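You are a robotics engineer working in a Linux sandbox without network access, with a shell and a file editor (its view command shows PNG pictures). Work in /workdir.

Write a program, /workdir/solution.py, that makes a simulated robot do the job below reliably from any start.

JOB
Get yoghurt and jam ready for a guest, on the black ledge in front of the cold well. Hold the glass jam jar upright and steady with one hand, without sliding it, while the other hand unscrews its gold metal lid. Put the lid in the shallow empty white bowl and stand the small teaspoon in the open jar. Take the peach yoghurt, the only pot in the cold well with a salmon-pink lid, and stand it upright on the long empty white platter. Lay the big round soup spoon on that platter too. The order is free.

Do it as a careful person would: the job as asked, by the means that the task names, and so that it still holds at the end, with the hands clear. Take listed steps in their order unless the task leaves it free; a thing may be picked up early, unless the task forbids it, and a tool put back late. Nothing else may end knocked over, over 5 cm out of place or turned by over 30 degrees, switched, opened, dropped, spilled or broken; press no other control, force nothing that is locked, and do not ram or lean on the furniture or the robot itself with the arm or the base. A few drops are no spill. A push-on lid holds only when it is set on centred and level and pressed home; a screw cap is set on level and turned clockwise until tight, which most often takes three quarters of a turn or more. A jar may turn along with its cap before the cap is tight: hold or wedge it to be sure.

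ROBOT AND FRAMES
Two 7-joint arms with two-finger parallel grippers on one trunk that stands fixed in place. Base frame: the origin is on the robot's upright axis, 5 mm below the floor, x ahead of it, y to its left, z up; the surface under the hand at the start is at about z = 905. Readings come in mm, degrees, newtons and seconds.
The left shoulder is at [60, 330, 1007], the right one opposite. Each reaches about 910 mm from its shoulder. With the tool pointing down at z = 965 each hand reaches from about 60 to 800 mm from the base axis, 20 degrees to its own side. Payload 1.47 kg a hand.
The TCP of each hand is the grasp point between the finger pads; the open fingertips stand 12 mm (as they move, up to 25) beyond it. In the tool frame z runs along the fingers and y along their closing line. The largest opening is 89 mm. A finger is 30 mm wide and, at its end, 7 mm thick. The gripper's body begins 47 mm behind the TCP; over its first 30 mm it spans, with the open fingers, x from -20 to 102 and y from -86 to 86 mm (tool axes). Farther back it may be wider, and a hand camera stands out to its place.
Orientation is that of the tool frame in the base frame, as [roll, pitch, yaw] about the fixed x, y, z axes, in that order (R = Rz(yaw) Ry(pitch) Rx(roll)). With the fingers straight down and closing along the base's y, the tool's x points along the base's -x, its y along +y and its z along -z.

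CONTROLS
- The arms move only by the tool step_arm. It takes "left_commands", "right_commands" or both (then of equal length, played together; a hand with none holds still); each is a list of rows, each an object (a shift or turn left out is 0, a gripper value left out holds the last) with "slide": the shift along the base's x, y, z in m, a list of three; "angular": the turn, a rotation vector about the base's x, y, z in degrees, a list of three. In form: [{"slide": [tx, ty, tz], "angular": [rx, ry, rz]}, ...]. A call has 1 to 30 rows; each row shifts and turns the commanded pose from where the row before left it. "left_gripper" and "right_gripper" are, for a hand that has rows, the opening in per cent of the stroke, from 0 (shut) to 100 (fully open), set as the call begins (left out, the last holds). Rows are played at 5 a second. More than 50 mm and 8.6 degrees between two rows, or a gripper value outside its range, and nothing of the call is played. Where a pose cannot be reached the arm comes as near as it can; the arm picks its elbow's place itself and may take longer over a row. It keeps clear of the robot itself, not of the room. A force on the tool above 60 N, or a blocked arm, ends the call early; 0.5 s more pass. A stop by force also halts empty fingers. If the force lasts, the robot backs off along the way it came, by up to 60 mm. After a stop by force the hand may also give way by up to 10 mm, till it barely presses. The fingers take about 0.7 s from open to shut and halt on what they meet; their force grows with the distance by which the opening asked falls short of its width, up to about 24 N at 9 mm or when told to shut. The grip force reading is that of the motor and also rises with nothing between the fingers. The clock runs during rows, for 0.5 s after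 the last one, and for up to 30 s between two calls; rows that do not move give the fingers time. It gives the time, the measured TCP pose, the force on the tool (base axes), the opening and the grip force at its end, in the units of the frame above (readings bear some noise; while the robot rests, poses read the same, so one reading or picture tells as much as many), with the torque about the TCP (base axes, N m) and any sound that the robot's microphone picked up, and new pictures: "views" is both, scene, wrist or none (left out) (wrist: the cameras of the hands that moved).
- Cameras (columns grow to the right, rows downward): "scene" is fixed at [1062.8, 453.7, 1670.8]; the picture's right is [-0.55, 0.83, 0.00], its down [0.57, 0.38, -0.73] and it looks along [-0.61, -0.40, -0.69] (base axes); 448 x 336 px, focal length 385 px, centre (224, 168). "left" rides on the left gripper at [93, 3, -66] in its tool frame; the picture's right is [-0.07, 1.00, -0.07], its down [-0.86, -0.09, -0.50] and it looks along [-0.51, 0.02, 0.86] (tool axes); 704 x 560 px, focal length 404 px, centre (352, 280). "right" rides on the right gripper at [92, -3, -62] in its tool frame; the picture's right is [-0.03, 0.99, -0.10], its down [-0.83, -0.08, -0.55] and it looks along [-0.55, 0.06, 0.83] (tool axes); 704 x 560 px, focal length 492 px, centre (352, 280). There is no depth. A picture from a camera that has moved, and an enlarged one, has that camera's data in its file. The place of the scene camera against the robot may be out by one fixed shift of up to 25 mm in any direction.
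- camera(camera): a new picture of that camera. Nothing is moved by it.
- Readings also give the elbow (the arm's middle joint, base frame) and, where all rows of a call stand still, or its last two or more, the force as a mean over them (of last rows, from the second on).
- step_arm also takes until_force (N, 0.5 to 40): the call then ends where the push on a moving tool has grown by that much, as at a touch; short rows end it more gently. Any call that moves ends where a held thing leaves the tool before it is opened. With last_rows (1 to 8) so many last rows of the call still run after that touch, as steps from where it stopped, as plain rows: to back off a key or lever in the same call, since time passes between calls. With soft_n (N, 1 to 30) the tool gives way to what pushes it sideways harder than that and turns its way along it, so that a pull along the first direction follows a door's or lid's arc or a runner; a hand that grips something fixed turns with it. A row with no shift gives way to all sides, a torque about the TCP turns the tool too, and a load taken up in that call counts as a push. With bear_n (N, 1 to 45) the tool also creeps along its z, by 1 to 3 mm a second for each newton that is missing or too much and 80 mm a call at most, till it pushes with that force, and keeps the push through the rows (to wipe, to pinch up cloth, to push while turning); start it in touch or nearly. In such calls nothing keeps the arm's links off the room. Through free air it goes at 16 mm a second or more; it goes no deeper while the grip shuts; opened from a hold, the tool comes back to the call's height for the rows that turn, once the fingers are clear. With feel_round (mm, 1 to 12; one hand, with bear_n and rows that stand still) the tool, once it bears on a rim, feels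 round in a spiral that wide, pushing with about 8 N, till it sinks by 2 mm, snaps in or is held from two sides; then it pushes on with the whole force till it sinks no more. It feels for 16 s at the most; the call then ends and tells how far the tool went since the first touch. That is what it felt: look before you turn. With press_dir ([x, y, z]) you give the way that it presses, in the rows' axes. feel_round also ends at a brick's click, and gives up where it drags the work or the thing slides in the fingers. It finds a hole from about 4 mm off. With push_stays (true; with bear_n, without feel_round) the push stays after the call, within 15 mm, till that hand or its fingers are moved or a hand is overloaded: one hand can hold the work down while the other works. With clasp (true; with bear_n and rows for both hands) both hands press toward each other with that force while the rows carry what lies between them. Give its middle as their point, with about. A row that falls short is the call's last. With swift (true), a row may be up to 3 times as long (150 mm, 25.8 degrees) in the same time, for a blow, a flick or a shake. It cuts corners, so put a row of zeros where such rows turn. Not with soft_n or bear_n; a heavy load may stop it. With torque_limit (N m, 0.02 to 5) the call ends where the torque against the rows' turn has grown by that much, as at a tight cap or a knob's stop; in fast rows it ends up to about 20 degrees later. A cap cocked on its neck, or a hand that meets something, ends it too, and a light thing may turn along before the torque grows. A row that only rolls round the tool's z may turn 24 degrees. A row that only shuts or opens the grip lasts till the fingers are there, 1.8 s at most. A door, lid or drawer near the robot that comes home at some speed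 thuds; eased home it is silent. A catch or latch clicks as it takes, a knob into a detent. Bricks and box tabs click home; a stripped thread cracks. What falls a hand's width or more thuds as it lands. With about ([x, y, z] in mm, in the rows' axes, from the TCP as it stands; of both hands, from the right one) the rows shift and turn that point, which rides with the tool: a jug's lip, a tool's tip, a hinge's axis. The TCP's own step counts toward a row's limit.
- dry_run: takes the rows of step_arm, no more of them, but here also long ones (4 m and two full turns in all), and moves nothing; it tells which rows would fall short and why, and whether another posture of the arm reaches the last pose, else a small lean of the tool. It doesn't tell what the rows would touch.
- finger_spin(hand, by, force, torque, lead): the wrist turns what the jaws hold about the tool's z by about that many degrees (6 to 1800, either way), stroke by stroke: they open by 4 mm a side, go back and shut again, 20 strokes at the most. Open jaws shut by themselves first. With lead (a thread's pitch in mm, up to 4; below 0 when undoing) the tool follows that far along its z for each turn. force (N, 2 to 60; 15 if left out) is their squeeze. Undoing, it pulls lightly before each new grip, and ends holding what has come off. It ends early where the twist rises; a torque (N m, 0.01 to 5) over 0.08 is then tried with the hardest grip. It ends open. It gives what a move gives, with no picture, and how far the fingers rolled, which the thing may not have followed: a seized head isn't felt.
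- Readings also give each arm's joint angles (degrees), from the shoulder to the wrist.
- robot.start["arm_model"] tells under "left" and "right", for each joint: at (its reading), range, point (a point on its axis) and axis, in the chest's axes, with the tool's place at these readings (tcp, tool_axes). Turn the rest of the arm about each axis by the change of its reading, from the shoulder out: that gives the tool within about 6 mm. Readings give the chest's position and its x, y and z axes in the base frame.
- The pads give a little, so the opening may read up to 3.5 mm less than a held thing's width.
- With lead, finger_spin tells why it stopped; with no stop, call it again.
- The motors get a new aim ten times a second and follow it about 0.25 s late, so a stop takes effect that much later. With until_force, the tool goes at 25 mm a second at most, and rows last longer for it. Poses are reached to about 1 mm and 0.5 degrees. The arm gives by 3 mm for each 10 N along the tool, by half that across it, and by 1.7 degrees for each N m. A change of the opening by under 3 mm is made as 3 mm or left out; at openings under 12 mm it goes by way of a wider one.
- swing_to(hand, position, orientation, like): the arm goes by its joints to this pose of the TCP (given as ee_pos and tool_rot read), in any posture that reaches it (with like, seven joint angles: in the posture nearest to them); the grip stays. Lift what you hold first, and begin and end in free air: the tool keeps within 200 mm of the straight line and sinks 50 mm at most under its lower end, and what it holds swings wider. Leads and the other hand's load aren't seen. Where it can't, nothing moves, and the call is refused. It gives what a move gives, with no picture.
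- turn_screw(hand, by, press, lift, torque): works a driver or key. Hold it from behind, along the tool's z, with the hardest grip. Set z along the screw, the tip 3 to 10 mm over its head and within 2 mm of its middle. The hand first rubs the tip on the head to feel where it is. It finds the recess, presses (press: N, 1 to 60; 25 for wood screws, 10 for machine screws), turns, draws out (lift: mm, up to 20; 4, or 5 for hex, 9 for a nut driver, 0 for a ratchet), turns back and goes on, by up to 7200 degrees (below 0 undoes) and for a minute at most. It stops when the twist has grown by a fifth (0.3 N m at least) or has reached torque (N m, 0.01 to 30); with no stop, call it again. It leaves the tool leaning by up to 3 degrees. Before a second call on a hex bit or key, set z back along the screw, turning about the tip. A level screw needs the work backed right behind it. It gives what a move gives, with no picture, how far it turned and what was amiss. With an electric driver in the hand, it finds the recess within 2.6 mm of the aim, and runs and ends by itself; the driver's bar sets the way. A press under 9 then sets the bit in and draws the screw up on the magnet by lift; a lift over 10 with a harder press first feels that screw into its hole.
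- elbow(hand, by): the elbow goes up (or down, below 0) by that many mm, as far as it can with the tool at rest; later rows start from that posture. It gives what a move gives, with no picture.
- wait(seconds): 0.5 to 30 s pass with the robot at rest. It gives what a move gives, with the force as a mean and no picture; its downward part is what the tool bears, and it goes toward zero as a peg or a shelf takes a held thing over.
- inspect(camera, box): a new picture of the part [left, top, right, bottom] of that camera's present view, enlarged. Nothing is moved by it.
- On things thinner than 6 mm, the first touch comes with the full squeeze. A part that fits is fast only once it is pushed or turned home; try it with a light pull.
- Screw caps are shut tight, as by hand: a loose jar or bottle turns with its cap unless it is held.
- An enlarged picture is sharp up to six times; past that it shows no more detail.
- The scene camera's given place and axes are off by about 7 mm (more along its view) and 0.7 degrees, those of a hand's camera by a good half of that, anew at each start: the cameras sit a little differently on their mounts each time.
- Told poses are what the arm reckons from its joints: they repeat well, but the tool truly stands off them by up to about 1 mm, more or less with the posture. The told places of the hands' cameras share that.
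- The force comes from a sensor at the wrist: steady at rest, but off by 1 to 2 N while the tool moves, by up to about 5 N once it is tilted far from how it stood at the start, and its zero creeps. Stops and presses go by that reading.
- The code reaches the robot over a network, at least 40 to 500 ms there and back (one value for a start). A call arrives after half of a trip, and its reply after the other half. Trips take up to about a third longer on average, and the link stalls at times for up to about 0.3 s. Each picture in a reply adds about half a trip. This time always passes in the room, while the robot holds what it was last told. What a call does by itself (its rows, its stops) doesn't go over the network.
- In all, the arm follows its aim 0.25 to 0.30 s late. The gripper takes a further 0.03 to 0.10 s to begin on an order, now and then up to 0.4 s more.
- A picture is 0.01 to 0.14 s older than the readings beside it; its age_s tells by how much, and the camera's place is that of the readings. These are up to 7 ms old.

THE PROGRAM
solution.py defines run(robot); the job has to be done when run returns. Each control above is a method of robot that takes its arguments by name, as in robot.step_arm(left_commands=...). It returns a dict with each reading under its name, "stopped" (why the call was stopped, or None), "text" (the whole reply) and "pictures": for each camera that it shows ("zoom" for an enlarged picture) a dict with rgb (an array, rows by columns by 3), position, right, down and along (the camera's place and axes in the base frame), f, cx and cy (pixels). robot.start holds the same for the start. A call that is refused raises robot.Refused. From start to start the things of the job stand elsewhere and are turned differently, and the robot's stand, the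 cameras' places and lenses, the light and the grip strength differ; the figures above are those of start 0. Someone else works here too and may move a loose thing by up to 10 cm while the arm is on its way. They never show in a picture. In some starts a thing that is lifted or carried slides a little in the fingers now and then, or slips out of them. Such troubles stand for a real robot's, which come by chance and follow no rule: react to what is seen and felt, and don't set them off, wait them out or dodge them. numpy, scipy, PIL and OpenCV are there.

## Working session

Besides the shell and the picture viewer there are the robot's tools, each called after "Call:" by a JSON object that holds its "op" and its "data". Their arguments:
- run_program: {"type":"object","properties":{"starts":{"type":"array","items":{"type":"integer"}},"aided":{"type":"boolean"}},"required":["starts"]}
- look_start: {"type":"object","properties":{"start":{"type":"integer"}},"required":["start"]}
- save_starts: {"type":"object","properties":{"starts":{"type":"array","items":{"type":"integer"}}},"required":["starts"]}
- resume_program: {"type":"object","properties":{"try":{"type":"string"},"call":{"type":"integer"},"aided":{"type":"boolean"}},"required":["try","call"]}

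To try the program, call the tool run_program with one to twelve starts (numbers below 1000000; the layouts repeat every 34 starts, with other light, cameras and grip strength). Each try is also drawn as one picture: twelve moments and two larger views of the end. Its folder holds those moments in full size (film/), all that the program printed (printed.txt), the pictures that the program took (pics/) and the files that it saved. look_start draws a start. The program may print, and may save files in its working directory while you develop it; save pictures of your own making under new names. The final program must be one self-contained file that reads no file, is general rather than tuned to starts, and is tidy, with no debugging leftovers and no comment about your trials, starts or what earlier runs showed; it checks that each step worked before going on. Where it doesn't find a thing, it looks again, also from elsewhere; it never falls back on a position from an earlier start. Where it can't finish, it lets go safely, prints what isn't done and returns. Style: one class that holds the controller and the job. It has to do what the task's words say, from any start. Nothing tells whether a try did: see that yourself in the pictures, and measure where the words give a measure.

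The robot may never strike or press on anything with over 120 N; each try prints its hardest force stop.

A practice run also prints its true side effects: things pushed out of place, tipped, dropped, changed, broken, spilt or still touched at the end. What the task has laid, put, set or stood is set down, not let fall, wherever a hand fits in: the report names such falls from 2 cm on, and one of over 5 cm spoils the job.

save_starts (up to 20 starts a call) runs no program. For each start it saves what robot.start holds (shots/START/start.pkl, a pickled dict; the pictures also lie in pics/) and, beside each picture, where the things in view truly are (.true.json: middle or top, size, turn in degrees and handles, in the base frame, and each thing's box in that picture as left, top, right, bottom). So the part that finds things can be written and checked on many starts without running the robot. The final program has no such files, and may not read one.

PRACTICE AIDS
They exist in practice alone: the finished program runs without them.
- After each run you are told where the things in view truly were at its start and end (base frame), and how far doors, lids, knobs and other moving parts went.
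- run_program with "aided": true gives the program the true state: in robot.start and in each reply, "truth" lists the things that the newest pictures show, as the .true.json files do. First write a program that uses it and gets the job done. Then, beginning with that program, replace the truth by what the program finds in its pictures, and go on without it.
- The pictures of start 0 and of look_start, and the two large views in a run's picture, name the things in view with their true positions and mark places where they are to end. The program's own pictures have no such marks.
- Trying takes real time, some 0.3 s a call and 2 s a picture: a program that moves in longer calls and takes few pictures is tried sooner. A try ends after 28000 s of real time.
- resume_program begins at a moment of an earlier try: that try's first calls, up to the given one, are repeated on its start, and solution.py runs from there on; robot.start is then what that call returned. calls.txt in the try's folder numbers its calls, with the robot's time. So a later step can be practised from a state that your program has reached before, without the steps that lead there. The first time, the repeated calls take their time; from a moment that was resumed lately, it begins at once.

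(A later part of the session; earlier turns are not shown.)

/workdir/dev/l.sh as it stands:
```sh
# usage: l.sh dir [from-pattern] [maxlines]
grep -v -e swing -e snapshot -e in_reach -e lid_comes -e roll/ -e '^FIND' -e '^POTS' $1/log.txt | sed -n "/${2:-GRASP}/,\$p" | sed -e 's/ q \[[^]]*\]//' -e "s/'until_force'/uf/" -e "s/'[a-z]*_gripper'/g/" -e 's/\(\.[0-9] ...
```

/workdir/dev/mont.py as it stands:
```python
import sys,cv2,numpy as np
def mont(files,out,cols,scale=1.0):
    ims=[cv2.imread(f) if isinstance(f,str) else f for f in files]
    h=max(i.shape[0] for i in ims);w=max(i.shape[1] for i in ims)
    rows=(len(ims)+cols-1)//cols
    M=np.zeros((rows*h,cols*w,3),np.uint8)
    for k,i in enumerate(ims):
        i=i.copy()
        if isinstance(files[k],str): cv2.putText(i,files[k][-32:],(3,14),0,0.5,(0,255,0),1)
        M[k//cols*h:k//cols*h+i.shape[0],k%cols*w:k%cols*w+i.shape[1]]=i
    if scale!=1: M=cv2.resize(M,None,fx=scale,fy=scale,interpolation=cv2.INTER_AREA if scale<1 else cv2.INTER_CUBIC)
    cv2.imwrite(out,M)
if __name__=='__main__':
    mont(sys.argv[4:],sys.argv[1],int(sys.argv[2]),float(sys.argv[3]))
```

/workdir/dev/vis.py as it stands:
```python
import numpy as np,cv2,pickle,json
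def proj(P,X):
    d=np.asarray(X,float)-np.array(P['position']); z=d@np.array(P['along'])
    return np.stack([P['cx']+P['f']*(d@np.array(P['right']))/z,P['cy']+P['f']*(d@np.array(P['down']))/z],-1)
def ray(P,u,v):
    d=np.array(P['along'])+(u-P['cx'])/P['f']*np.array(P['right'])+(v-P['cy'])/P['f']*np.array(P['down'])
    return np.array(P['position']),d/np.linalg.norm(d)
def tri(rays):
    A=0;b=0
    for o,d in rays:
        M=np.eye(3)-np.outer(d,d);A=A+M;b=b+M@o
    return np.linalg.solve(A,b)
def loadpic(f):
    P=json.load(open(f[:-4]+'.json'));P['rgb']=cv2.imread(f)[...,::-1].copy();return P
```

```bash
cd /workdir && cat src/a_geometry.py src/b_vision.py
```

```text
"""Yoghurt and jam for a guest: two arms, their hand cameras and their wrist force sensors.

Lengths are in mm, angles in degrees (joint angles in radians), all in the base frame.
A pose is a pair (position, rotation matrix).
"""
from collections import namedtuple
from itertools import combinations, product

import cv2
import numpy as np
from scipy import fft, ndimage
from scipy.optimize import least_squares
from scipy.spatial.distance import cdist
from scipy.spatial.transform import Rotation

UP = np.array([0.0, 0.0, 1.0])
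SIDE = {"left": 1, "right": -1}
OTHER = {"left": "right", "right": "left"}
STROKE = 89.0

# An upright block with rounded corners: middle (x, y), heading, half sizes, corner radius, top,
# and the slope at which its sides draw in below the top.
Block = namedtuple("Block", "xy yaw half radius top taper", defaults=[0.0])


# ---------------------------------------------------------------------------- geometry

def turn(vector):
    return Rotation.from_rotvec(vector, degrees=True).as_matrix()


def turn_between(first, second):
    return Rotation.from_matrix(second @ first.T).as_rotvec(degrees=True)


def toward(heading):
    return np.array([np.cos(np.radians(heading)), np.sin(np.radians(heading)), 0.0])


def heading_of(vector):
    return float(np.degrees(np.arctan2(vector[1], vector[0])))


def wrap(angle):
    return (angle + 180.0) % 360.0 - 180.0


def at(xy, z):
    return np.array([xy[0], xy[1], z], float)


def aim(heading, lean=0.0):
    """Tool axes with the camera side toward the heading and the fingers leaning that way."""
    return turn(heading * UP) @ turn([0.0, -lean, 0.0]) @ np.diag([1.0, -1.0, -1.0])


def backed(pose, distance):
    """The pose from which the tool gets to this one by going so far along its fingers."""
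    return pose[0] - distance * pose[1][:, 2], pose[1]


def subdivide(start, poses, step, angle):
    """Poses along straight legs from start, no more than step and angle apart."""
    result = []
    for (p0, r0), (p1, r1) in zip([start, *poses], poses):
        swing = turn_between(r0, r1)
        count = int(np.ceil(max(np.linalg.norm(p1 - p0) / step, np.linalg.norm(swing) / angle, 0.5)))
        result += [(p0 + (p1 - p0) * k / count, turn(swing * k / count) @ r0) for k in range(1, count + 1)]
    return result


def plan_distance(block, points):
    """Distance of points from a block's outline as seen from above, negative inside."""
    local = np.abs((points[..., :2] - block.xy) @ turn(block.yaw * UP)[:2, :2]) - block.half + block.radius
    return np.linalg.norm(np.maximum(local, 0), axis=-1) + np.minimum(local.max(-1), 0) - block.radius


def block_distance(block, points):
    above = points[..., 2] - block.top
    side = plan_distance(block, points) - block.taper * np.minimum(above, 0)
    return np.hypot(np.maximum(side, 0), np.maximum(above, 0)) + np.minimum(np.maximum(side, above), 0)


def way_clear(points, blocks, space):
    """The least level shift that leaves this much space between the points and the blocks."""
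    shifts = [size * toward(heading) for size in range(0, 50, 5) for heading in range(0, 360, 20)]
    return max(shifts, key=lambda shift: min([space, *(plan_distance(block, points + shift).min() for block in blocks)]))


def rise_over(block, centres, radii):
    """How far balls have to be raised to pass over a block."""
    side = np.maximum(plan_distance(block, centres), 0)
    rise = block.top + np.sqrt(np.maximum(radii ** 2 - side ** 2, 0)) - centres[..., 2]
    return np.where(side < radii, rise, -np.inf)


# ---------------------------------------------------------------------------- the robot's shape

def read_arm_model(start, hand):
    model = start["arm_model"][hand]
    chest, origin = np.array(start["chest axes"]).T, np.array(start["chest position"])
    axes = np.array(model["axis"]) @ chest.T
    return {"at": np.radians(model["at"]), "range": np.radians(model["range"]),
            "point": np.array(model["point"]) @ chest.T + origin,
            "axis": axes / np.linalg.norm(axes, axis=1, keepdims=True),
            "tcp": chest @ model["tcp"] + origin,
            "tool": Rotation.from_matrix(chest @ np.array(model["tool_axes"]).T).as_matrix()}


def forward(arm, joints):
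    """Tool positions, tool axes, joint points and joint axes for rows of joint angles."""
    joints = np.atleast_2d(joints)
    rot, shift = np.tile(np.eye(3), (len(joints), 1, 1)), np.zeros((len(joints), 3))
    points, axes = [], []
    for point, axis, angle in zip(arm["point"], arm["axis"], (joints - arm["at"]).T[..., None, None]):
        points.append(rot @ point + shift)
        axes.append(rot @ axis)
        cross = np.array([[0, -axis[2], axis[1]], [axis[2], 0, -axis[0]], [-axis[1], axis[0], 0]])
        rot = rot @ (np.eye(3) + np.sin(angle) * cross + (1 - np.cos(angle)) * (cross @ cross))
        shift = points[-1] - rot @ point
    return rot @ arm["tcp"] + shift, rot @ arm["tool"], np.stack(points, 1), np.stack(axes, 1)


def inverse(arm, seeds, pose, rounds):
    """Joint angles near each seed that give the pose, and which of them got there."""
    joints = np.array(np.atleast_2d(seeds), float)
    for _ in range(rounds):
        tcp, tool, points, axes = forward(arm, joints)
        twist = Rotation.from_matrix(pose[1] @ tool.transpose(0, 2, 1)).as_rotvec()
        miss = np.concatenate([(pose[0] - tcp) / 300, twist], 1)
        there = np.linalg.norm(miss, axis=1) < 1e-3
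        if there.all():
            break
        rates = np.concatenate([np.cross(axes, tcp[:, None] - points) / 300, axes], 2)
        step = (rates @ np.linalg.solve(rates.transpose(0, 2, 1) @ rates + 1e-3 * np.eye(6), miss[..., None]))[..., 0]
        step *= 0.4 / np.maximum(np.abs(step).max(1, keepdims=True), 0.4)
        joints = np.clip(joints + step, *arm["range"].T)
    return joints, there


def joint_margin(arm, joints):
    """Degrees left to the nearest joint limit, a nearly straight elbow counting as one."""
    room = np.minimum(joints - arm["range"][:, 0], arm["range"][:, 1] - joints).min(-1)
    return np.minimum(np.degrees(room), np.degrees(joints[..., 3]) - 32)


def fingertip(opening):
    """How far the fingertips stand beyond the TCP; they swing on 55 mm links."""
    return np.sqrt(55.0 ** 2 - (opening / 2 - 9.0) ** 2) - 30.0


def hand_balls(opening):
    """The hand as rows of (x, y, z, radius) in the tool frame."""
    half, tip = opening / 2, fingertip(opening)
    splay = np.arcsin((half - 9.0) / 55.0) + 0.4
    finger = [(x, half + 3.5, tip - z, 3.5) for x in (-12, 0, 12) for z in (3, 13, 23, 33)]
    finger += [(0, half + 6, tip - 15, 8), (0, half + 6, tip - 28, 8), (0, half + 9, tip - 43, 10),
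               (0, half + 18, tip - 53, 10), (0, half + 26, tip - 62, 11)]
    finger += [(0, 35 + link * np.sin(splay), link * np.cos(splay) - 92, 10) for link in (16, 32, 48)]
    body = [(0, 14, -79, 37), (0, 8, -110, 38), (0, 0, -145, 40)]
    body += [(x, y, -55, 12) for x in (-22, 22) for y in (11, 33)]
    camera = [(91, 5, -80, 19), (65, 0, -104, 11)]
    rear_box = [(-51, 11, z, 7) for z in (-86, -110)]
    one_side = np.array(finger + body + camera + rear_box, float)
    return np.vstack([one_side, one_side * [1, -1, 1, 1]])


def arm_balls(arm, joints, tool_balls):
    """Centres and radii of balls that enclose the arm and its hand, for rows of joint angles."""
    tcp, tool, points, axes = forward(arm, joints)

    def foot(origin, direction, point):
        return origin + direction * np.sum((point - origin) * direction, 1, keepdims=True)

    shoulder, elbow, wrist = points[:, 1], points[:, 3], points[:, 5]
    upper, fore = foot(shoulder, axes[:, 2], elbow), foot(wrist, axes[:, 4], elbow)
    flange = foot(tcp, tool[:, :, 2], wrist)
    inward, outward = axes[:, 1] * arm["axis"][0, 2], -axes[:, 3] * arm["axis"][0, 2]
    links = [(shoulder, 60), (shoulder + 75 * inward, 60), (0.6 * shoulder + 0.4 * upper + 65 * inward, 60)]
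    links += [(shoulder + (upper - shoulder) * k, 62) for k in (0.3, 0.55, 0.8)]
    links += [(elbow + k * outward, 56) for k in (-10, 80)]
    links += [(fore + (wrist - fore) * k + aside * outward, 54)
              for k, aside in ((0.25, 75), (0.3, 0), (0.5, 0), (0.65, 0), (0.8, 20))]
    links += [(wrist + k * arm["axis"][0, 2] * axes[:, 5], 46) for k in (-58, -15, 30)]
    links += [(flange + k * tool[:, :, 2], 46) for k in (0, 35, 70)]
    on_tool = tcp[:, None] + tool_balls[:, :3] @ tool.transpose(0, 2, 1)
    centres = np.concatenate([np.stack([centre for centre, _ in links], 1), on_tool], 1)
    return centres, np.concatenate([[radius for _, radius in links], tool_balls[:, 3]])


# ---------------------------------------------------------------------------- pictures

def make_view(picture, hand):
    """A picture with its camera; 'told' is the camera's pose before any correction."""
    told = np.array(picture["position"], float), np.array([picture[k] for k in ("right", "down", "along")]).T
    rgb = np.asarray(picture["rgb"], np.float32)
    return {"hand": hand, "told": told, "pose": told, "f": picture["f"],
            "centre": np.array([picture["cx"], picture["cy"]]) - 0.5, "free": np.ones(rgb.shape[:2], np.uint8),
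            "rgb": rgb, "light": np.log(rgb.mean(-1) + 12),
            "warmth": cv2.GaussianBlur(1.5 * np.log((rgb[..., 0] + 16) / (rgb[..., 1:].min(-1) + 16)), (0, 0), 0.8)}


def corrected(pose, error):
    """A camera's pose after a shift and a turn along its own axes."""
    return pose[0] + pose[1] @ error[:3], pose[1] @ turn(error[3:])


def project(view, points):
    local = (points - view["pose"][0]) @ view["pose"][1]
    return view["centre"] + view["f"] * local[..., :2] / np.maximum(local[..., 2:], 1.0)


def sight_lines(view, pixels, rot):
    local = np.column_stack([(pixels - view["centre"]) / view["f"], np.ones(len(pixels))])
    return local / np.linalg.norm(local, axis=1, keepdims=True) @ rot.T


def hide_balls(view, centres, radii):
    """The view without the pixels that these balls cover."""
    free, depths = view["free"].copy(), (centres - view["pose"][0]) @ view["pose"][1][:, 2]
    for pixel, depth, radius in zip(project(view, centres), depths, radii):
        if depth > radius + 15:
            cv2.circle(free, tuple(pixel.astype(int).tolist()), int(view["f"] * radius / depth), 0, -1)
    return dict(view, free=free)


def sample(view, layer, points):
    """A layer of a picture at a grid of points in the room; NaN where the view doesn't show them."""
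    pixels = project(view, points).astype(np.float32)
    values = cv2.remap(view[layer], pixels, None, cv2.INTER_LINEAR, borderMode=cv2.BORDER_REPLICATE)
    values[cv2.remap(view["free"], pixels, None, cv2.INTER_NEAREST) == 0] = np.nan
    return values


def plane(low, high, z, cell):
    """A level grid of points; rows run along x and columns along y."""
    x, y = np.meshgrid(np.arange(low[0], high[0], cell), np.arange(low[1], high[1], cell), indexing="ij")
    return np.dstack([x, y, np.full(x.shape, z)])


def mean_seen(layers, doubt=0.0):
    """The mean over views that ignores NaN; doubt draws what few views show toward zero."""
    layers = np.asarray(layers)
    return np.nansum(layers, 0) / (np.isfinite(layers).sum(0) + doubt + 1e-6)


def match_views(views):
    """Features that two views share, as (index, index, pixels, pixels)."""
    sift, matcher = cv2.SIFT_create(1500, contrastThreshold=0.02), cv2.BFMatcher()
    features = []
    for view in views:
        grey = np.clip(255 * (view["rgb"].mean(-1) / 255) ** 0.7, 0, 255).astype(np.uint8)
        points, codes = sift.detectAndCompute(grey, view["free"])
        features.append((np.array([point.pt for point in points]) - 0.25, codes))
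    matches = []
    for i, j in combinations([k for k, (pixels, _) in enumerate(features) if len(pixels) > 10], 2):
        pairs = np.array([(a.queryIdx, a.trainIdx) for a, b in matcher.knnMatch(features[i][1], features[j][1], 2)
                          if a.distance < 0.75 * b.distance], int).reshape(-1, 2)
        here, there = features[i][0][pairs[:, 0]], features[j][0][pairs[:, 1]]
        points, miss = cross_lines(views, [view["pose"] for view in views], (i, j, here, there))
        good = np.flatnonzero((np.abs(miss) < 16) & (points[:, 2] > 700) & (points[:, 2] < 1030))
        if len(good) >= 6:
            good = good[::1 + len(good) // 80]
            matches.append((i, j, here[good], there[good]))
    return matches


def cross_lines(views, poses, match):
    """Where the sight lines of matched features cross, and by how many pixels they miss each other."""
    i, j, here, there = match
    a, b = sight_lines(views[i], here, poses[i][1]), sight_lines(views[j], there, poses[j][1])
    base, normal = poses[j][0] - poses[i][0], np.cross(a, b)
    size = np.linalg.norm(normal, axis=1) + 1e-9
    reach = np.sum(np.cross(base, b) * normal, 1) / size ** 2
    spread = np.hypot(np.linalg.norm(np.cross(base, a), axis=1), np.linalg.norm(np.cross(base, b), axis=1))
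    return poses[i][0] + a * reach[:, None], views[i]["f"] * (normal @ base) / (spread + 1e-9)


def on_plane(view, pixels, pose, z):
    lines = sight_lines(view, pixels, pose[1])
    return (pose[0] + lines * (z - pose[0][2]) / np.minimum(lines[:, 2:], -0.01))[:, :2]


def speckles(view):
    """The pixels of the small light grains in the dark stone."""
    fine, ground = (cv2.GaussianBlur(view["light"], (0, 0), sigma) for sigma in (1.0, 2.5))
    blob = fine - ground
    around = cv2.dilate(fine, cv2.circle(np.zeros((11, 11), np.uint8), (5, 5), 5, 1))
    peaks = (blob == cv2.dilate(blob, np.ones((7, 7)))) & (fine > around + 0.08) & (around < np.log(110))
    peaks &= ndimage.binary_erosion(view["free"], iterations=3)
    rows, columns = np.nonzero(peaks)
    best = np.argsort(-blob[rows, columns])[:150]
    rows, columns = rows[best], columns[best]

    def vertex(before, after):
        return 0.5 * (before - after) / (before + after - 2 * blob[rows, columns] - 1e-9)

    return np.column_stack([columns + vertex(blob[rows, columns - 1], blob[rows, columns + 1]),
                            rows + vertex(blob[rows - 1, columns], blob[rows + 1, columns])])


def match_speckles(views, grains, poses, z, within):
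    """Speckles that two views put on the same spot of the level z, as (index, index, pixels, pixels)."""
    spots = [on_plane(view, pixels, pose, z) for view, pixels, pose in zip(views, grains, poses)]
    matches = []
    for i, j in combinations(range(len(views)), 2):
        here, there = np.nonzero(cdist(spots[i], spots[j]) < within)
        if len(here) >= 3:
            matches.append((i, j, grains[i][here], grains[j][there]))
    return matches


def calibrate(views, rough_level):
    """From overlapping views: how each camera truly sits on its mount, and the height of the ledge."""
    features, grains = match_views(views), [speckles(view) for view in views]
    mount_play, arm_play = np.array([2.5, 2.5, 4.5, 0.25, 0.25, 0.25]), np.repeat([0.5, 0.06], 3)

    def poses_for(x):
        errors = dict(zip(SIDE, x[1:13].reshape(2, 6) * mount_play))
        return errors, [corrected(view["told"], errors[view["hand"]] + own * arm_play)
                        for view, own in zip(views, x[13:].reshape(-1, 6))]

    def misses(x, shared):
        poses, z = poses_for(x)[1], rough_level + 20 * x[0]
        apart = [on_plane(views[i], here, poses[i], z) - on_plane(views[j], there, poses[j], z)
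                 for i, j, here, there in shared]
        return np.concatenate([[0.0], *(cross_lines(views, poses, match)[1] for match in features),
                               *(gap.ravel() for gap in apart)])

    def improved(x, shared, tolerance):
        miss = misses(x, shared)
        slopes = np.array([(misses(x + nudge, shared) - miss) / 0.01 for nudge in 0.01 * np.eye(len(x))])
        weighted = slopes / (tolerance * (1 + (miss / tolerance) ** 2)) ** 2
        return x - np.linalg.solve(weighted @ slopes.T + np.eye(len(x)), weighted @ miss + x)

    x = np.zeros(13 + 6 * len(views))
    for tolerance in (6, 3, 1.5, 1):
        x = improved(x, [], tolerance)
    poses = poses_for(x)[1]
    x[0] = max(np.arange(-1.5, 1.5, 0.05), key=lambda rise: sum(
        len(match[2]) for match in match_speckles(views, grains, poses, rough_level + 20 * rise, 3)))
    for tolerance in (4, 2, 1, 0.7, 0.7):
        shared = match_speckles(views, grains, poses_for(x)[1], rough_level + 20 * x[0], 2.5 * tolerance)
        x = improved(x, shared, tolerance)
    return poses_for(x)[0], rough_level + 20 * x[0], sum(len(match[2]) for match in shared)
```

```bash
cd /workdir && cat src/bb_shapes.py dev/trace.py
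```

```text
# ---------------------------------------------------------------------------- finding things

# A thing's outline (points over its foot, outward normals), the picture layer in which it stands out,
# whether it is known to be the brighter side, the turn after which it looks the same, and the way it faces.
Shape = namedtuple("Shape", "points normals layer brighter period face", defaults=[UP])
# Where a shape stands: the middle of its foot, its heading, its scale and how well it fits the pictures.
Place = namedtuple("Place", "shape foot yaw scale score")


def ellipse(middle, long, wide, height, count, span=360, facing=1):
    angles = np.radians((np.arange(count) + 0.5) * span / count - span / 2)
    points = np.column_stack([middle + long * np.cos(angles), wide * np.sin(angles), np.full(count, height)])
    normals = np.column_stack([wide * np.cos(angles), long * np.sin(angles), np.zeros(count)])
    return points, facing * normals / np.linalg.norm(normals, axis=1, keepdims=True)


def edge(start, end, normal, count):
    return np.linspace(start, end, count), np.tile(normal, (count, 1))


def outline(parts, layer, brighter, period):
    return Shape(*(np.vstack(rows) for rows in zip(*parts)), layer, brighter, period)


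def spoon_outline(length, scoop, width, height):
    end, neck = 4 - length / 2, length / 2 - scoop - 4
    butt = ellipse(end, -4, length / 28, 2.5, 6, 120, facing=-1)
    sides = [edge((end, k * length / 28, 2.5), (neck, k * length / 60, 0.9 * height), (0, k, 0), 20) for k in (-1, 1)]
    head = ellipse((length - scoop) / 2, scoop / 2, width / 2, 0.8 * height, 46, 320)
    return outline([butt, *sides, head], "light", False, 360)


def tilted(shape, rot, shift=0.0):
    return shape._replace(points=shape.points @ rot.T + shift, normals=shape.normals @ rot.T, face=rot @ shape.face)


SHAPES = {
    "platter": outline([edge((-150, 87.5 * k, 20), (150, 87.5 * k, 20), (0, k, 0), 30) for k in (-1, 1)]
                       + [edge((162 * k, -75, 20), (162 * k, 75, 20), (k, 0, 0), 24) for k in (-1, 1)],
                       "light", True, 180),
    "bowl": outline([ellipse(0, 76, 76, 48, 90)], "light", True, 0),
    "lid": outline([ellipse(0, 30.5, 30.5, 13, 60)], "warmth", True, 0),
    "pot": outline([ellipse(0, 36.5, 36.5, 66, 60), ellipse(0, 17.5, 17.5, 66, 40, facing=-1)], "warmth", True, 0),
    "jar": outline([ellipse(0, 28, 28, 102, 60), ellipse(0, 25, 25, 102, 60)], "light", False, 0),
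    "soup spoon": spoon_outline(177, 48, 47, 18),
    "teaspoon": spoon_outline(140, 46, 29, 14),
}
# The teaspoon's handle as it leans more or less on the jar's rim, over the jar's foot.
STANDING = [tilted(outline([edge((-35, 2.7 * k, 0), (30, 4.9 * k, 0), (0, k, 0), 22) for k in (-1, 1)], "light", False, 360),
                   turn([0, lean - 90, 0]), [22, 0, 103]) for lean in (25, 20, 15, 10)]
FAINT_EDGE = 0.05


def agreement(slope, brighter):
    """Slopes (complex) brought to about unit length; where the sign doesn't count, their angle is doubled."""
    unit = slope * (1 / np.hypot(np.abs(slope), FAINT_EDGE))
    return -unit if brighter else unit ** 2


def edge_field(views, layer, grid, brighter):
    """The edges on which the views agree, on a level grid."""
    cell = grid[1, 0, 0] - grid[0, 0, 0]
    fields = []
    for view in views:
        along_x, along_y = np.gradient(cv2.GaussianBlur(sample(view, layer, grid), (5, 5), 0.8), cell)
        fields.append(agreement(along_x + 1j * along_y, brighter))
    return mean_seen(fields, doubt=0.5).astype(np.complex64)


def search(views, shape, z, low, high, ground, count):
    """The best places for a shape at height z, its middle over a block and between the corners low and high."""
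    size = np.linalg.norm(shape.points[:, :2], axis=1).max()
    cell = 2.5 if size > 100 else 1.5
    grid = plane(np.subtract(low, size), np.add(high, size), z + shape.points[:, 2].mean(), cell)
    padded = [fft.next_fast_len(n) for n in grid.shape[:2]]
    spectrum = fft.fft2(edge_field(views, shape.layer, grid, shape.brighter), padded)
    best, best_yaw = np.full(grid.shape[:2], -1.0), np.zeros(grid.shape[:2])
    for yaw in np.arange(0, max(shape.period, 1), np.degrees(2.5 * cell / size)):
        points, normals = (rows @ turn(yaw * UP).T for rows in shape[:2])
        kernels = np.zeros((2, *padded), np.complex64)
        np.add.at(kernels, (2 * np.arange(len(points)) // len(points), *np.round(points[:, :2] / cell).astype(int).T),
                  (normals[:, 0] + 1j * normals[:, 1]) ** (1 if shape.brighter else 2) * 2 / len(points))
        score = fft.ifft2(spectrum * fft.fft2(kernels).conj()).real.min(0)[:grid.shape[0], :grid.shape[1]]
        best_yaw[score > best] = yaw
        best = np.maximum(best, score)
    inside = (grid[..., :2] >= low).all(-1) & (grid[..., :2] <= high).all(-1)
    best[~inside | (plan_distance(ground, grid) > -5)] = -1
    places = []
    while len(places) < count and best.max() > 0.1:
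        peak = np.unravel_index(best.argmax(), best.shape)
        places.append(refine(views, Place(shape, at(grid[peak], z), best_yaw[peak], 1.0, 0.0)))
        best[np.linalg.norm(grid - grid[peak], axis=-1) < 25] = -1
    return sorted(places, key=lambda place: -place.score)


def stands(place):
    return place.shape.face[2] < 0.9


def laid_out(place):
    rot = turn(place.yaw * UP)
    return place.foot + place.shape.points * [place.scale, place.scale, 1] @ rot.T, place.shape.normals @ rot.T


def overlap(place, other):
    """The share of an outline that runs along another."""
    return np.mean(cdist(laid_out(place)[0][:, :2], laid_out(other)[0][:, :2]).min(1) < 6)


def share_seen(view, place):
    return np.isfinite(sample(view, "light", laid_out(place)[0][None])).mean()


def fit_along(views, place):
    """For each point of an outline, from -1 to 1: how well the pictures' edges follow it there, to within 1 mm."""
    shape, (points, normals) = place.shape, laid_out(place)
    tangents = np.cross(turn(place.yaw * UP) @ shape.face, normals)
    cross = points[:, None] + np.stack([normals, -normals, tangents, -tangents], 1)
    slopes = [[sample(view, shape.layer, cross + off * normals[:, None]) @ np.array([1, -1, 1j, -1j]) / 2
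               for view in views] for off in (-1, 0, 1)]
    return mean_seen(agreement(np.array(slopes), shape.brighter).real.max(0))


def fit_score(views, place):
    """From about 0 to 1: the fit of the half of the outline that fits worse."""
    return float(min(half.mean() for half in np.array_split(fit_along(views, place), 2)))


def refine(views, place):
    """Slide and turn an outline onto the nearest edges; with several views, also raise and size it."""
    offsets = np.arange(-6, 6.01, 0.25)
    play = np.array([20, 20, 2.5, 10, 0.03] if len(views) > 1 else [20, 20, 0.01, 10, 0.0001])
    change, start, shape = np.zeros(5), place, place.shape
    for window in (4, 2.5, 1.5, 1.2):
        points, normals = laid_out(place)
        arms = (points - place.foot) * [1, 1, 0]
        normal_matrix, pull = np.diag(play ** -2.0), -change / play ** 2
        for view in views:
            profile = sample(view, shape.layer, points[:, None] + offsets[:, None] * normals[:, None])
            slope = -4 * ndimage.gaussian_filter1d(profile, 2.5, axis=1, order=1, mode="nearest")
            slope = np.nan_to_num(slope if shape.brighter else np.abs(slope))
            peaks = (slope > FAINT_EDGE) & (slope == ndimage.maximum_filter1d(slope, 3, axis=1))
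            appeal = peaks * np.minimum(slope, 0.25) * np.exp(-0.5 * (offsets / window) ** 2)
            sight = points - view["pose"][0]
            rates = np.column_stack([normals[:, :2], -np.sum(sight * normals, 1) / np.minimum(sight[:, 2], -1),
                                     np.radians(np.cross(arms, normals)[:, 2]), np.sum(arms * normals, 1)])
            weighted = rates.T * appeal.max(1)
            normal_matrix += weighted @ rates
            pull += weighted @ offsets[appeal.argmax(1)]
        change += np.linalg.solve(normal_matrix, pull)
        place = Place(shape, start.foot + change[:3], start.yaw + change[3], start.scale + change[4], 0.0)
    return place._replace(score=fit_score(views, place))


def best_line(field, grid, headings, low, high):
    """The heading and offset (low to high) of the straight edge that gets brighter along that heading."""
    best = []
    for heading in headings:
        offset = np.round((grid @ toward(heading) - low) / 2).astype(int)
        within = (offset >= 0) & (offset < (high - low) / 2)
        votes = np.bincount(offset[within], -(field[within] * np.exp(-1j * np.radians(heading))).real)
        best.append((votes.max(), heading, low + 2 * votes.argmax()))
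    return max(best)[1:]


def lid_hue(view, place):
    """The hue of a pot's lid against its own white label: 0 is red, 60 yellow."""
    points = laid_out(place)[0][:60]
    middle = points.mean(0)
    coloured, white = (np.nanmedian(sample(view, "rgb", middle + np.multiply.outer(rings, points - middle)), (0, 1))
                       for rings in ([0.57, 0.9], [0.4, 0.43]))
    red, green, blue = coloured / (white + 1)
    return np.degrees(np.arctan2(0.866 * (green - blue), red - (green + blue) / 2))


# ---------------------------------------------------------------------------- the things of the job

# Where each thing is to end.
HOME = {"soup spoon": "platter", "lid": "bowl", "pot": "platter", "teaspoon": "jar"}
# Length, width, corner radius and height.
BULK = {"platter": (326, 176, 10, 22), "bowl": (152, 152, 76, 50), "jar": (72, 72, 36, 103), "lid": (62, 62, 31, 14),
        "pot": (72, 72, 36, 66), "soup spoon": (177, 46, 20, 18), "teaspoon": (140, 29, 14, 14)}
# The heights over the ledge at which a thing may stand.
LEVELS = {"platter": (0,), "bowl": (0,), "jar": (0,), "lid": (92, 3), "pot": (-130, 2),
          "soup spoon": (0, 6), "teaspoon": (0, 6)}
# The score from which an outline counts as found.
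LEAST_SCORE = {"platter": 0.6, "bowl": 0.6, "jar": 0.58, "lid": 0.72, "pot": 0.52, "soup spoon": 0.63, "teaspoon": 0.66}
# The hue of the peach yoghurt's lid.
SALMON = 10
# The openings between which the fingers have hold of a thing.
WIDTHS = {"jar": (62, 80), "lid": (54, 68), "pot": (50, 80), "soup spoon": (2, 53), "teaspoon": (2, 35)}
# A thing in a hand: its foot, its axes and its balls in the tool frame.
Held = namedtuple("Held", "name hand foot axes balls")


def load_balls(name):
    """A carried thing as rows of (x, y, z, radius) over its foot."""
    long, wide, _, height = BULK[name]
    if long > wide:
        return np.array([(x, 0, height / 2, height / 2) for x in np.linspace(-0.45, 0.45, 9) * long]
                        + [(long / 2 - 23, k * (wide - height) / 2, height / 2, height / 2) for k in (-1, 1)])
    return np.array([(*((long / 2 - 7) * toward(heading)[:2]), z, 7)
                     for heading in range(0, 360, 30) for z in (7, height - 7)])




# ---- development wrapper
import builtins, json, time as _time, traceback
def log(*a):
    with open('log.txt','a') as f: builtins.print(*a,file=f)
NAMES={'apricot jam jar':'jar','lid':'lid','teaspoon':'tea','peach yoghurt pot':'pot','spare platter':'platter','soup spoon':'soup','spare bowl':'bowl'}
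class Trace:
    def __init__(s,r):
        s.b=None;s.r=r;s.start=r.start;s.Refused=r.Refused;s.n=0;s.T={};s.note(r.start)
    def note(s,t):
        for x in t.get('truth') or []:
            if x['name'] in NAMES and 'centre' in x:
                k=NAMES[x['name']];o=s.T.get(k)
                if o is None or np.abs(np.subtract(o['centre'],x['centre'])).max()>1.5 or abs(o['tilt']-x['tilt'])>1 or abs(o['yaw']-x['yaw'])>2:
                    s.slide(k,x,t)
                    log('      TRUE',k,[int(v) for v in x['centre']],x['yaw'],x['tilt'],x['foot_top_z'],x.get('handles',''));s.T[k]=x
    def slide(s,k,x,t):
        h=s.b and s.b.held
        if h and h.name.startswith(k) and h.hand+'_ee_pos' in t:
            R=Rotation.from_euler('xyz',t[h.hand+'_tool_rot'],degrees=True).as_matrix();p=np.array(t[h.hand+'_ee_pos'])
            ax=R@h.axes
            log('      INHAND',k,(R.T@(np.array(x['centre'])-p)-h.foot-h.axes[:,2]*BULK[h.name][3]/2).round(1),'tilt',x['tilt'],round(np.degrees(np.arccos(min(ax[2,2],1)))),'w',t[h.hand+'_width'])
    def __getattr__(s,name):
        def call(**k):
            try: t=getattr(s.r,name)(**k)
            except s.r.Refused as e:
                log('REFUSED',name,str(e)[:300]);raise
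            s.n+=1
            h=k.get('hand') or ('left' if 'left_commands' in k else 'right')
            extra=[l[:200] for l in t['text'].split('\n') if not l.startswith(('left_','right_','time_s','chest','left joints','right joints','taken'))]
            opt={a:b for a,b in k.items() if not a.endswith('commands') and a not in('hand','position','orientation','like')}
            who='/'.join(f.name for f in traceback.extract_stack()[-4:-1])
            if h+'_ee_pos' in t:
                log(s.n,who,h[0],len(k.get(h+'_commands',[])),opt or '','t',t['time_s'],t[h+'_ee_pos'],[round(v) for v in t[h+'_tool_rot']],'F',t[h+'_force'],'w',t[h+'_width'],t[h+'_grasp_force'],'q',[round(v) for v in t[h+'_joint angles']],('off %d'%np.abs(np.subtract(k['like'],t[h+'_joint angles'])).max()) if 'like' in k else '',t['stopped'] or '',extra or '')
            else: log(s.n,who,name,opt or '',extra or '')
            s.note(t)
            return t
        return call
def run(robot):
    t=Trace(robot);c=_time.process_time()
    t.b=Breakfast(t);t.b.run()
    log('cpu',_time.process_time()-c)
```

```bash
cd /workdir && cat runs/018_start24/printed.txt; W=230 sh dev/l.sh runs/018_start24 "GRASP teaspoon" 70; grep -n '^FIND teaspoon' runs/018_start24/log.txt | cut -c1-420
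```

```text
the teaspoon didn't get to the jar
the teaspoon slipped out of the right hand
the teaspoon is not to be seen
the teaspoon is not to be seen
the right hand missed the teaspoon
the right hand missed the teaspoon
the right hand missed the teaspoon
the right hand missed the teaspoon
the right hand missed the teaspoon
the right hand missed the teaspoon
the right hand missed the teaspoon
not done: the teaspoon hasn't been brought to the jar
GRASP teaspoon right [327.5 -85.4 928.6] 83 -15 [-42.  -0.  26.]
157 take_flat/approach/grip r 1 {g: 100.0} t 313.4 [330.2,-59.1,1025.4] [180,15,83] F [0.4,0.5,0.4] w 88.4 0.0   
CONFIRM teaspoon [-0.1 -0.5 -0. ] 0.1 0.91 seen 1.0
NOTE teaspoon [ 321.9 -132.9  900.6] 263.5 0.99 0.87
160 take_flat/approach/grip r 1 {g: 24.71} t 316.6 [330.2,-59.1,1025.4] [180,15,83] F [0.3,0.5,0.5] w 21.6 0.0   
161 take_flat/feel_down/move r 1  t 317.6 [327.5,-85.3,1025.1] [180,15,83] F [0.4,0.5,0.5] w 21.6 0.1   
162 take_flat/feel_down/move r 15 {uf: 3} t 321.4 [327.2,-85.5,950.3] [180,15,83] F [0.1,0.6,0.7] w 21.6 0.1   
163 take_flat/feel_down/move r 7 {uf: 3} t 323.5 [327.4,-85.6,933.2] [180,15,83] F [0.2,0.4,0.8] w 21.6 0.1   
164 take_flat/feel_down/move r 17 {uf: 3} t 325.6 [327.8,-85.0,929.3] [180,15,83] F [0.3,0.9,1.1] w 21.6 0.0  stopped in row 6 (right hand): the force on the tool changed by as much as was asked; the commanded pose now lies on the
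FELT teaspoon 0.7
165 take_flat/shift/move r 1  t 326.5 [327.7,-85.1,929.3] [180,15,83] F [0.3,0.7,0.7] w 21.6 0.0   
CONFIRM teaspoon [ 0.  -0.7  0. ] 0.3 0.65 seen 0.53
168 take_flat/close_on/grip r 1 {g: 0.0} t 329.4 [327.7,-85.1,929.3] [180,15,83] F [0.4,0.8,0.8] w 9.2 26.8   
169 take_flat/shift/move r 1  t 330.4 [327.5,-85.2,931.5] [180,15,83] F [0.2,0.5,0.4] w 9.2 26.7   
      INHAND tea [-0.  -0.  -0.2] tilt 1 0 w 9.2
      TRUE tea [322,-133,910] -97.0 1 [903.0,917.0] [[324.0,-114.0,910.0]]
CONFIRM jar [0. 0. 0.] 0.0 0.0 seen 0.0
CARRY teaspoon right 3 7 [ 417. -123. 1032.] 75 top 245
177 deliver/carry/move r 9  t 344.8 [327.4,-85.6,988.9] [180,15,83] F [0.1,0.5,0.1] w 9.2 26.9   
      INHAND tea [-0.5  0.1  0.3] tilt 1 0 w 9.2
      TRUE tea [322,-134,967] -97.0 1 [959.0,975.0] [[324.0,-114.0,967.0]]
178 deliver/carry/move r 20  t 349.3 [416.9,-123.4,1145.9] [-180,-65,75] F [1.3,0.6,2.3] w 0.0 21.9  stopped in row 20 (right hand): the held thing left the tool; the commanded pose is now the measured one ['heard: thud','stopped 
      INHAND tea [-115.2   -5.    52.7] tilt 110 80 w 0.0
      TRUE tea [415,-111,968] -21.0 110 [900.0,1037.0] [[407.0,-108.0,986.0]]
TROUBLE the teaspoon didn't get to the jar
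SLIPPED teaspoon [ 422. -104. 1093.]
      TRUE tea [416,-109,968] -24.0 111 [900.0,1037.0] [[407.0,-105.0,986.0]]
192 sweep/park/grip r 1 {g: 100.0} t 375.5 [270.4,-559.7,1181.2] [-180,-10,-45] F [0.0,0.3,0.8] w 88.8 0.0   
TROUBLE the teaspoon is not to be seen
TROUBLE the teaspoon is not to be seen
NOTE teaspoon [ 420.1 -115.   901.8] 153.1 0.99 0.68
GRASP teaspoon right [ 471.3 -140.9  929.8] -27 -15 [-52.   0.  28.]
287 take_flat/approach/grip r 1 {g: 100.0} t 539.5 [494.1,-152.5,1026.8] [-180,15,-27] F [0.2,1.1,0.3] w 88.8 0.0   
CONFIRM teaspoon [0. 0. 0.] 0.0 0.0 seen 0.0
290 take_flat/approach/grip r 1 {g: 24.71} t 542.8 [494.2,-152.4,1026.8] [180,15,-27] F [0.2,1.2,0.3] w 21.6 0.1   
291 take_flat/feel_down/move r 1  t 543.9 [471.4,-140.6,1026.5] [180,15,-27] F [0.2,1.0,0.4] w 21.6 0.0   
292 take_flat/feel_down/move r 15 {uf: 3} t 547.6 [471.8,-140.9,951.9] [180,15,-27] F [0.3,1.2,0.3] w 21.6 0.0   
293 take_flat/feel_down/move r 7 {uf: 3} t 549.8 [471.7,-141.1,934.9] [180,15,-27] F [0.3,1.1,0.3] w 21.6 0.0   
294 take_flat/feel_down/move r 17 {uf: 3} t 552.1 [471.8,-141.0,929.1] [-180,15,-27] F [0.1,1.0,0.8] w 21.6 0.1  stopped in row 8 (right hand): the force on the tool changed by as much as was asked; the commanded pose now lies on 
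FELT teaspoon -0.7
295 take_flat/shift/move r 1  t 553.1 [471.8,-141.0,929.1] [-180,15,-27] F [0.2,1.0,0.6] w 21.6 0.0   
CONFIRM teaspoon [0. 0. 0.] 0.0 0.0 seen 0.0
298 take_flat/close_on/grip r 1 {g: 0.0} t 556.1 [471.8,-141.0,929.1] [180,15,-27] F [0.2,1.0,0.3] w 0.0 21.6   
TROUBLE the right hand missed the teaspoon
299 serve/back_out/grip r 1 {g: 20.22} t 557.3 [471.9,-141.0,929.1] [-180,15,-27] F [0.3,1.1,0.3] w 18.0 0.1   
300 serve/back_out/move r 11  t 560.3 [494.4,-153.1,1026.6] [-180,15,-27] F [0.3,1.3,0.1] w 18.0 0.0   
NOTE teaspoon [ 419.8 -116.1  902.2] 145.6 0.98 0.64
GRASP teaspoon right [ 464.6 -151.6  930.2] -34 -15 [-51.  -4.  28.]
314 take_flat/approach/grip r 1 {g: 100.0} t 583.0 [486.3,-166.0,1027.0] [-180,15,-34] F [0.3,1.0,0.4] w 88.8 0.1   
CONFIRM teaspoon [0. 0. 0.] 0.0 0.0 seen 0.0
317 take_flat/approach/grip r 1 {g: 24.71} t 586.7 [486.3,-166.0,1027.0] [-180,15,-34] F [0.2,1.0,0.5] w 21.6 0.2   
318 take_flat/feel_down/move r 1  t 587.6 [464.9,-151.6,1026.5] [-180,15,-34] F [0.1,0.8,0.2] w 21.6 0.1   
319 take_flat/feel_down/move r 15 {uf: 3} t 591.4 [465.2,-152.1,952.1] [-180,15,-34] F [0.4,0.9,0.5] w 21.6 0.0   
320 take_flat/feel_down/move r 7 {uf: 3} t 593.6 [465.1,-151.7,935.0] [-180,15,-34] F [0.2,1.2,0.4] w 21.6 0.1   
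321 take_flat/feel_down/move r 17 {uf: 3} t 596.1 [465.2,-152.0,929.4] [-180,15,-34] F [0.0,1.0,0.9] w 21.6 0.6  stopped in row 9 (right hand): the force on the tool changed by as much as was asked; the commanded pose now lies on 
FELT teaspoon -0.8
322 take_flat/shift/move r 1  t 597.1 [465.3,-152.0,929.4] [-180,15,-34] F [0.2,1.0,0.6] w 21.6 0.0   
CONFIRM teaspoon [0. 0. 0.] 0.0 0.0 seen 0.0
325 take_flat/close_on/grip r 1 {g: 0.0} t 600.1 [465.3,-152.0,929.4] [-180,15,-34] F [0.3,1.1,0.4] w 0.0 22.0   
TROUBLE the right hand missed the teaspoon
326 serve/back_out/grip r 1 {g: 20.22} t 601.3 [465.3,-152.0,929.4] [-180,15,-34] F [0.2,1.1,0.6] w 18.0 0.0   
327 serve/back_out/move r 11  t 604.3 [485.7,-166.7,1025.9] [180,15,-34] F [0.2,1.2,0.1] w 18.0 0.0   
NOTE bowl [ 390.1 -427.1  900. ] -0.0 0.99 1.0
NOTE lid [ 390.7 -428.   906.1] -0.0 0.95 0.96
339 look_around/park/grip r 1 {g: 100.0} t 624.3 [270.8,-560.0,1181.5] [-180,-10,-45] F [-0.1,0.4,0.8] w 88.8 0.1   
NOTE platter [505.1 333.8 901.1] 81.9 1.00 0.87
NOTE soup spoon [497.1 370.5 904.4] 66.7 0.99 0.73
NOTE pot [492.9 243.  905.3] -0.0 0.98 0.93
NOTE teaspoon [ 420.5 -114.8  901.7] 149.5 0.98 0.66
GRASP teaspoon right [ 469.4 -143.6  929.7] -30 -15 [-51.   0.  28.]
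67:FIND teaspoon 11 [([322.0, -132.0, 900.0], 263, 0.91), ([448.0, 433.0, 906.0], 86, 0.47), ([322.0, -132.0, 901.0], 263, 0.91), ([448.0, 434.0, 909.0], 86, 0.49)]
337:FIND teaspoon 3 [([296.0, -73.0, 899.0], 279, 0.36), ([296.0, -45.0, 898.0], 279, 0.34), ([290.0, -280.0, 899.0], 274, 0.34), ([301.0, -44.0, 906.0], 278, 0.37), ([298.0, -132.0, 907.0], 78, 0.36), ([299.0, -76.0, 905.0], 279, 0.34), ([420.0, -115.0, 901.0], 155, 0.64)]
376:FIND teaspoon 9 [([519.0, 379.0, 901.0], 64, 0.45), ([417.0, 277.0, 904.0], 267, 0.43), ([437.0, 418.0, 901.0], 77, 0.41), ([448.0, 434.0, 909.0], 86, 0.46), ([420.0, 252.0, 908.0], 259, 0.42), ([420.0, -115.0, 900.0], 153, 0.47)]
388:FIND teaspoon 3 [([290.0, -280.0, 899.0], 273, 0.37), ([296.0, -122.0, 900.0], 277, 0.32), ([299.0, 30.0, 898.0], 75, 0.29), ([289.0, -154.0, 902.0], 100, 0.38), ([299.0, 54.0, 905.0], 253, 0.32), ([296.0, 24.0, 906.0], 103, 0.31), ([419.0, -118.0, 901.0], 148, 0.65)]
425:FIND teaspoon 9 [([443.0, 436.0, 903.0], 79, 0.44), ([417.0, 275.0, 898.0], 267, 0.42), ([449.0, 434.0, 908.0], 86, 0.47), ([436.0, 390.0, 907.0], 79, 0.4), ([420.0, -116.0, 901.0], 145, 0.53)]
437:FIND teaspoon 3 [([290.0, -281.0, 898.0], 274, 0.33), ([571.0, 22.0, 901.0], 255, 0.31), ([299.0, 30.0, 898.0], 75, 0.28), ([289.0, -154.0, 903.0], 100, 0.37), ([299.0, 53.0, 905.0], 254, 0.34), ([296.0, 26.0, 906.0], 103, 0.32), ([420.0, -115.0, 902.0], 153, 0.68)]
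471:FIND teaspoon 3 [([296.0, -97.0, 900.0], 77, 0.39), ([567.0, -157.0, 900.0], 257, 0.33), ([566.0, -218.0, 900.0], 98, 0.24), ([300.0, -97.0, 906.0], 80, 0.34), ([572.0, -134.0, 906.0], 280, 0.29), ([571.0, -166.0, 905.0], 280, 0.29), ([420.0, -116.0, 902.0], 146, 0.64)]
539:FIND teaspoon 3 [([568.0, -154.0, 900.0], 257, 0.28), ([564.0, -272.0, 899.0], 100, 0.27), ([567.0, -181.0, 900.0], 257, 0.27), ([569.0, -227.0, 905.0], 76, 0.3), ([574.0, -49.0, 907.0], 83, 0.3), ([571.0, -167.0, 905.0], 280, 0.29), ([421.0, -115.0, 902.0], 150, 0.66)]
573:FIND teaspoon 3 [([296.0, -96.0, 899.0], 77, 0.35), ([570.0, -79.0, 899.0], 100, 0.31), ([293.0, -175.0, 900.0], 77, 0.28), ([573.0, -50.0, 907.0], 84, 0.33), ([299.0, -100.0, 906.0], 79, 0.32), ([571.0, -165.0, 905.0], 281, 0.29), ([420.0, -115.0, 900.0], 154, 0.66)]
607:FIND teaspoon 3 [([296.0, -96.0, 900.0], 77, 0.34), ([568.0, -156.0, 900.0], 257, 0.29), ([564.0, -271.0, 898.0], 99, 0.28), ([574.0, -50.0, 906.0], 83, 0.32), ([571.0, -166.0, 905.0], 281, 0.28), ([572.0, -135.0, 907.0], 280, 0.28), ([421.0, -115.0, 901.0], 150, 0.62)]
641:FIND teaspoon 3 [([296.0, -96.0, 899.0], 77, 0.38), ([564.0, -270.0, 898.0], 99, 0.28), ([567.0, -168.0, 901.0], 257, 0.25), ([574.0, -50.0, 906.0], 83, 0.32), ([568.0, -228.0, 906.0], 76, 0.29), ([572.0, -154.0, 905.0], 280, 0.29), ([420.0, -115.0, 901.0], 148, 0.62)]
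675:FIND teaspoon 3 [([570.0, -78.0, 899.0], 100, 0.3), ([564.0, -271.0, 898.0], 99, 0.29), ([568.0, -154.0, 900.0], 257, 0.27), ([571.0, -166.0, 905.0], 280, 0.3), ([572.0, -134.0, 907.0], 280, 0.29), ([568.0, -80.0, 904.0], 100, 0.26), ([421.0, -115.0, 901.0], 150, 0.64)]
```

```bash
cd /workdir && for d in runs/017* runs/018*; do echo -n "$d "; grep '^FIND teaspoon 3' $d/log.txt | sed -e 's/.*(\(\[[^]]*\], [-0-9]*, [0-9.]*\))\]$/\1/' | sed -e 's/\[.*\], //' | tr '\n' ';' | cut -c1-120; echo; done; cat dev/lab.py; ls runs/018_start24/pics | wc -l; grep -n "camera" runs/018_start24/log.txt | sed -n 20,34p | cut -c1-120
```

```text
runs/017_start10 111, 0.77;114, 0.78;

runs/017_start13 83, 0.8;85, 0.7;

runs/017_start14 119, 0.71;128, 0.78;

runs/017_start15 72, 0.73;73, 0.79;71, 0.79;

runs/017_start16 94, 0.74;93, 0.76;

runs/017_start17 212, 0.33;111, 0.82;109, 0.71;

runs/017_start18 92, 0.74;96, 0.81;

runs/017_start19 116, 0.72;114, 0.78;

runs/017_start20 66, 0.4;278, 0.82;270, 0.87;

runs/017_start21 91, 0.71;90, 0.71;

runs/017_start22 107, 0.47;69, 0.76;72, 0.8;

runs/017_start9 91, 0.77;93, 0.7;

runs/018_start15 76, 0.72;74, 0.84;

runs/018_start24 155, 0.64;148, 0.65;153, 0.68;146, 0.64;150, 0.66;154, 0.66;150, 0.62;148, 0.62;150, 0.64;

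runs/018_start25 210, 0.38;40, 0.78;34, 0.79;

runs/018_start26 103, 0.75;105, 0.77;

runs/018_start27 56, 0.74;50, 0.79;

runs/018_start28 258, 0.37;4, 0.76;4, 0.73;

runs/018_start29 87, 0.79;97, 0.85;

runs/018_start30 124, 0.75;125, 0.86;

runs/018_start31 263, 0.49;90, 0.75;92, 0.82;

runs/018_start32 116, 0.75;117, 0.79;

import sys,glob,json,re,os,time,pickle
sys.path.insert(0,'/workdir/dev')
for f in sorted(glob.glob('/workdir/src/[ab]*.py')): exec(compile(open(f).read(),f,'exec'))
from vis import loadpic
from mont import mont
np.set_printoptions(suppress=True,precision=1,linewidth=200)
def truth(d):
    s=int(re.search(r'start(\d+)',d).group(1))%34;T={}
    N={'apricot jam jar':'jar','lid':'lid','teaspoon':'tea','peach yoghurt pot':'pot','spare platter':'platter','soup spoon':'soup','spare bowl':'bowl'}
    for c in ('scene','left','right'):
        for t in json.load(open(f'/workdir/shots/{s}/pics/000_{c}.true.json'))['things']:
            if 'centre' in t and t['name'] in N: T[N[t['name']]]=t
    return T
def loadviews(d,n=11):
    V=[]
    for f in sorted(glob.glob(d+'/pics/*.png'),key=lambda f:(int(os.path.basename(f).split('_')[0]),f)):
        if 'scene' in f or '/000_' in f: continue
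        v=make_view(loadpic(f),'left' if 'left' in f else 'right');v['file']=f
        A=np.array([[0,1,0],[-.85,0,-.527],[-.527,0,.85]]).T
        R=v['told'][1]@A.T;p=v['told'][0]-R@[92,0,-64]
        b=hand_balls(89);b=b[b[:,0]<50]
        v=hide_balls(v,p+b[:,:3]@R.T,b[:,3]+12)
        V.append(v)
        if len(V)==n: break
    return V
def calibrated(d):
    V=loadviews(d)
    if not os.path.exists(d+'/cal.pkl'):
        pickle.dump(calibrate(V,902),open(d+'/cal.pkl','wb'))
    e,z,n=pickle.load(open(d+'/cal.pkl','rb'))
    for v in V: v['pose']=corrected(v['told'],e[v['hand']])
    return V,e,n,z
def show(a,lo=None,hi=None):
    a=np.nan_to_num(a)
    if lo is not None: a=(a-lo)/(hi-lo)*255
    a=np.clip(a,0,255).astype(np.uint8)
    return np.ascontiguousarray(np.dstack([a]*3) if a.ndim==2 else a[...,::-1])
def pic(d,n):
    f=glob.glob(f'{d}/pics/{n:03d}_*.png')[0];V,e,_,z=calibrated(d) if not os.path.exists(d+'/cal.pkl') else (None,pickle.load(open(d+'/cal.pkl','rb'))[0],0,0)
    v=make_view(loadpic(f),'left' if 'left' in f else 'right');v['pose']=corrected(v['told'],e[v['hand']]);v['file']=f
    return v
def crop(v,p,mm,size=500,pts=(),gamma=0.6):
    c=project(v,np.array(p,float));r=v['f']*mm/np.linalg.norm(p-v['pose'][0]);s=size/2/r
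    M=np.array([[s,0,size/2-s*c[0]],[0,s,size/2-s*c[1]]])
    im=show(255*(np.clip(cv2.warpAffine(v['rgb'],M,(size,size),flags=cv2.INTER_CUBIC),0,255)/255)**gamma)
    for P,col in zip(pts,[(0,0,255),(0,255,0),(255,0,0),(0,255,255),(255,0,255),(255,255,0)]*3):
        for q in project(v,P): cv2.circle(im,tuple((M@[*q,1]).round().astype(int).tolist()),1,col,-1)
    return im
def finds(d,name,nv=3):
    """views used by each FIND of that name"""
    out=[];files=[f for f in sorted(glob.glob(d+'/pics/*.png'),key=lambda f:int(os.path.basename(f).split('_')[0])) if '/000_' not in f];k=0
    for l in open(d+'/log.txt'):
        if re.match(r'\d+ \S*snapshot',l) and "camera" in l: k+=1
        if l.startswith(f'FIND {name} {nv} '): out.append([int(os.path.basename(f).split('_')[0]) for f in files[k-nv:k]])
    return out
206
223:124 deliver/set_down/snapshot camera {'camera': 'right'} 
231:128 deliver/set_down/snapshot camera {'camera': 'right'} 
239:133 serve_yoghurt/approach/snapshot camera {'camera': 'right'} 
245:137 serve/serve_yoghurt/snapshot camera {'camera': 'right'} 
263:145 deliver/set_down/snapshot camera {'camera': 'right'} 
277:151 deliver/set_down/snapshot camera {'camera': 'right'} 
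283:155 deliver/set_down/snapshot camera {'camera': 'right'} 
290:159 take_flat/approach/snapshot camera {'camera': 'right'} 
301:167 take_spoon/take_flat/snapshot camera {'camera': 'right'} 
312:175 serve_teaspoon/look/snapshot camera {'camera': 'left'} 
330:184 look_around/look/snapshot camera {'camera': 'right'} 
333:187 look_around/look/snapshot camera {'camera': 'right'} 
336:190 look_around/look/snapshot camera {'camera': 'right'} 
343:196 sweep/look/snapshot camera {'camera': 'left'} 
346:199 sweep/look/snapshot camera {'camera': 'left'} 
```

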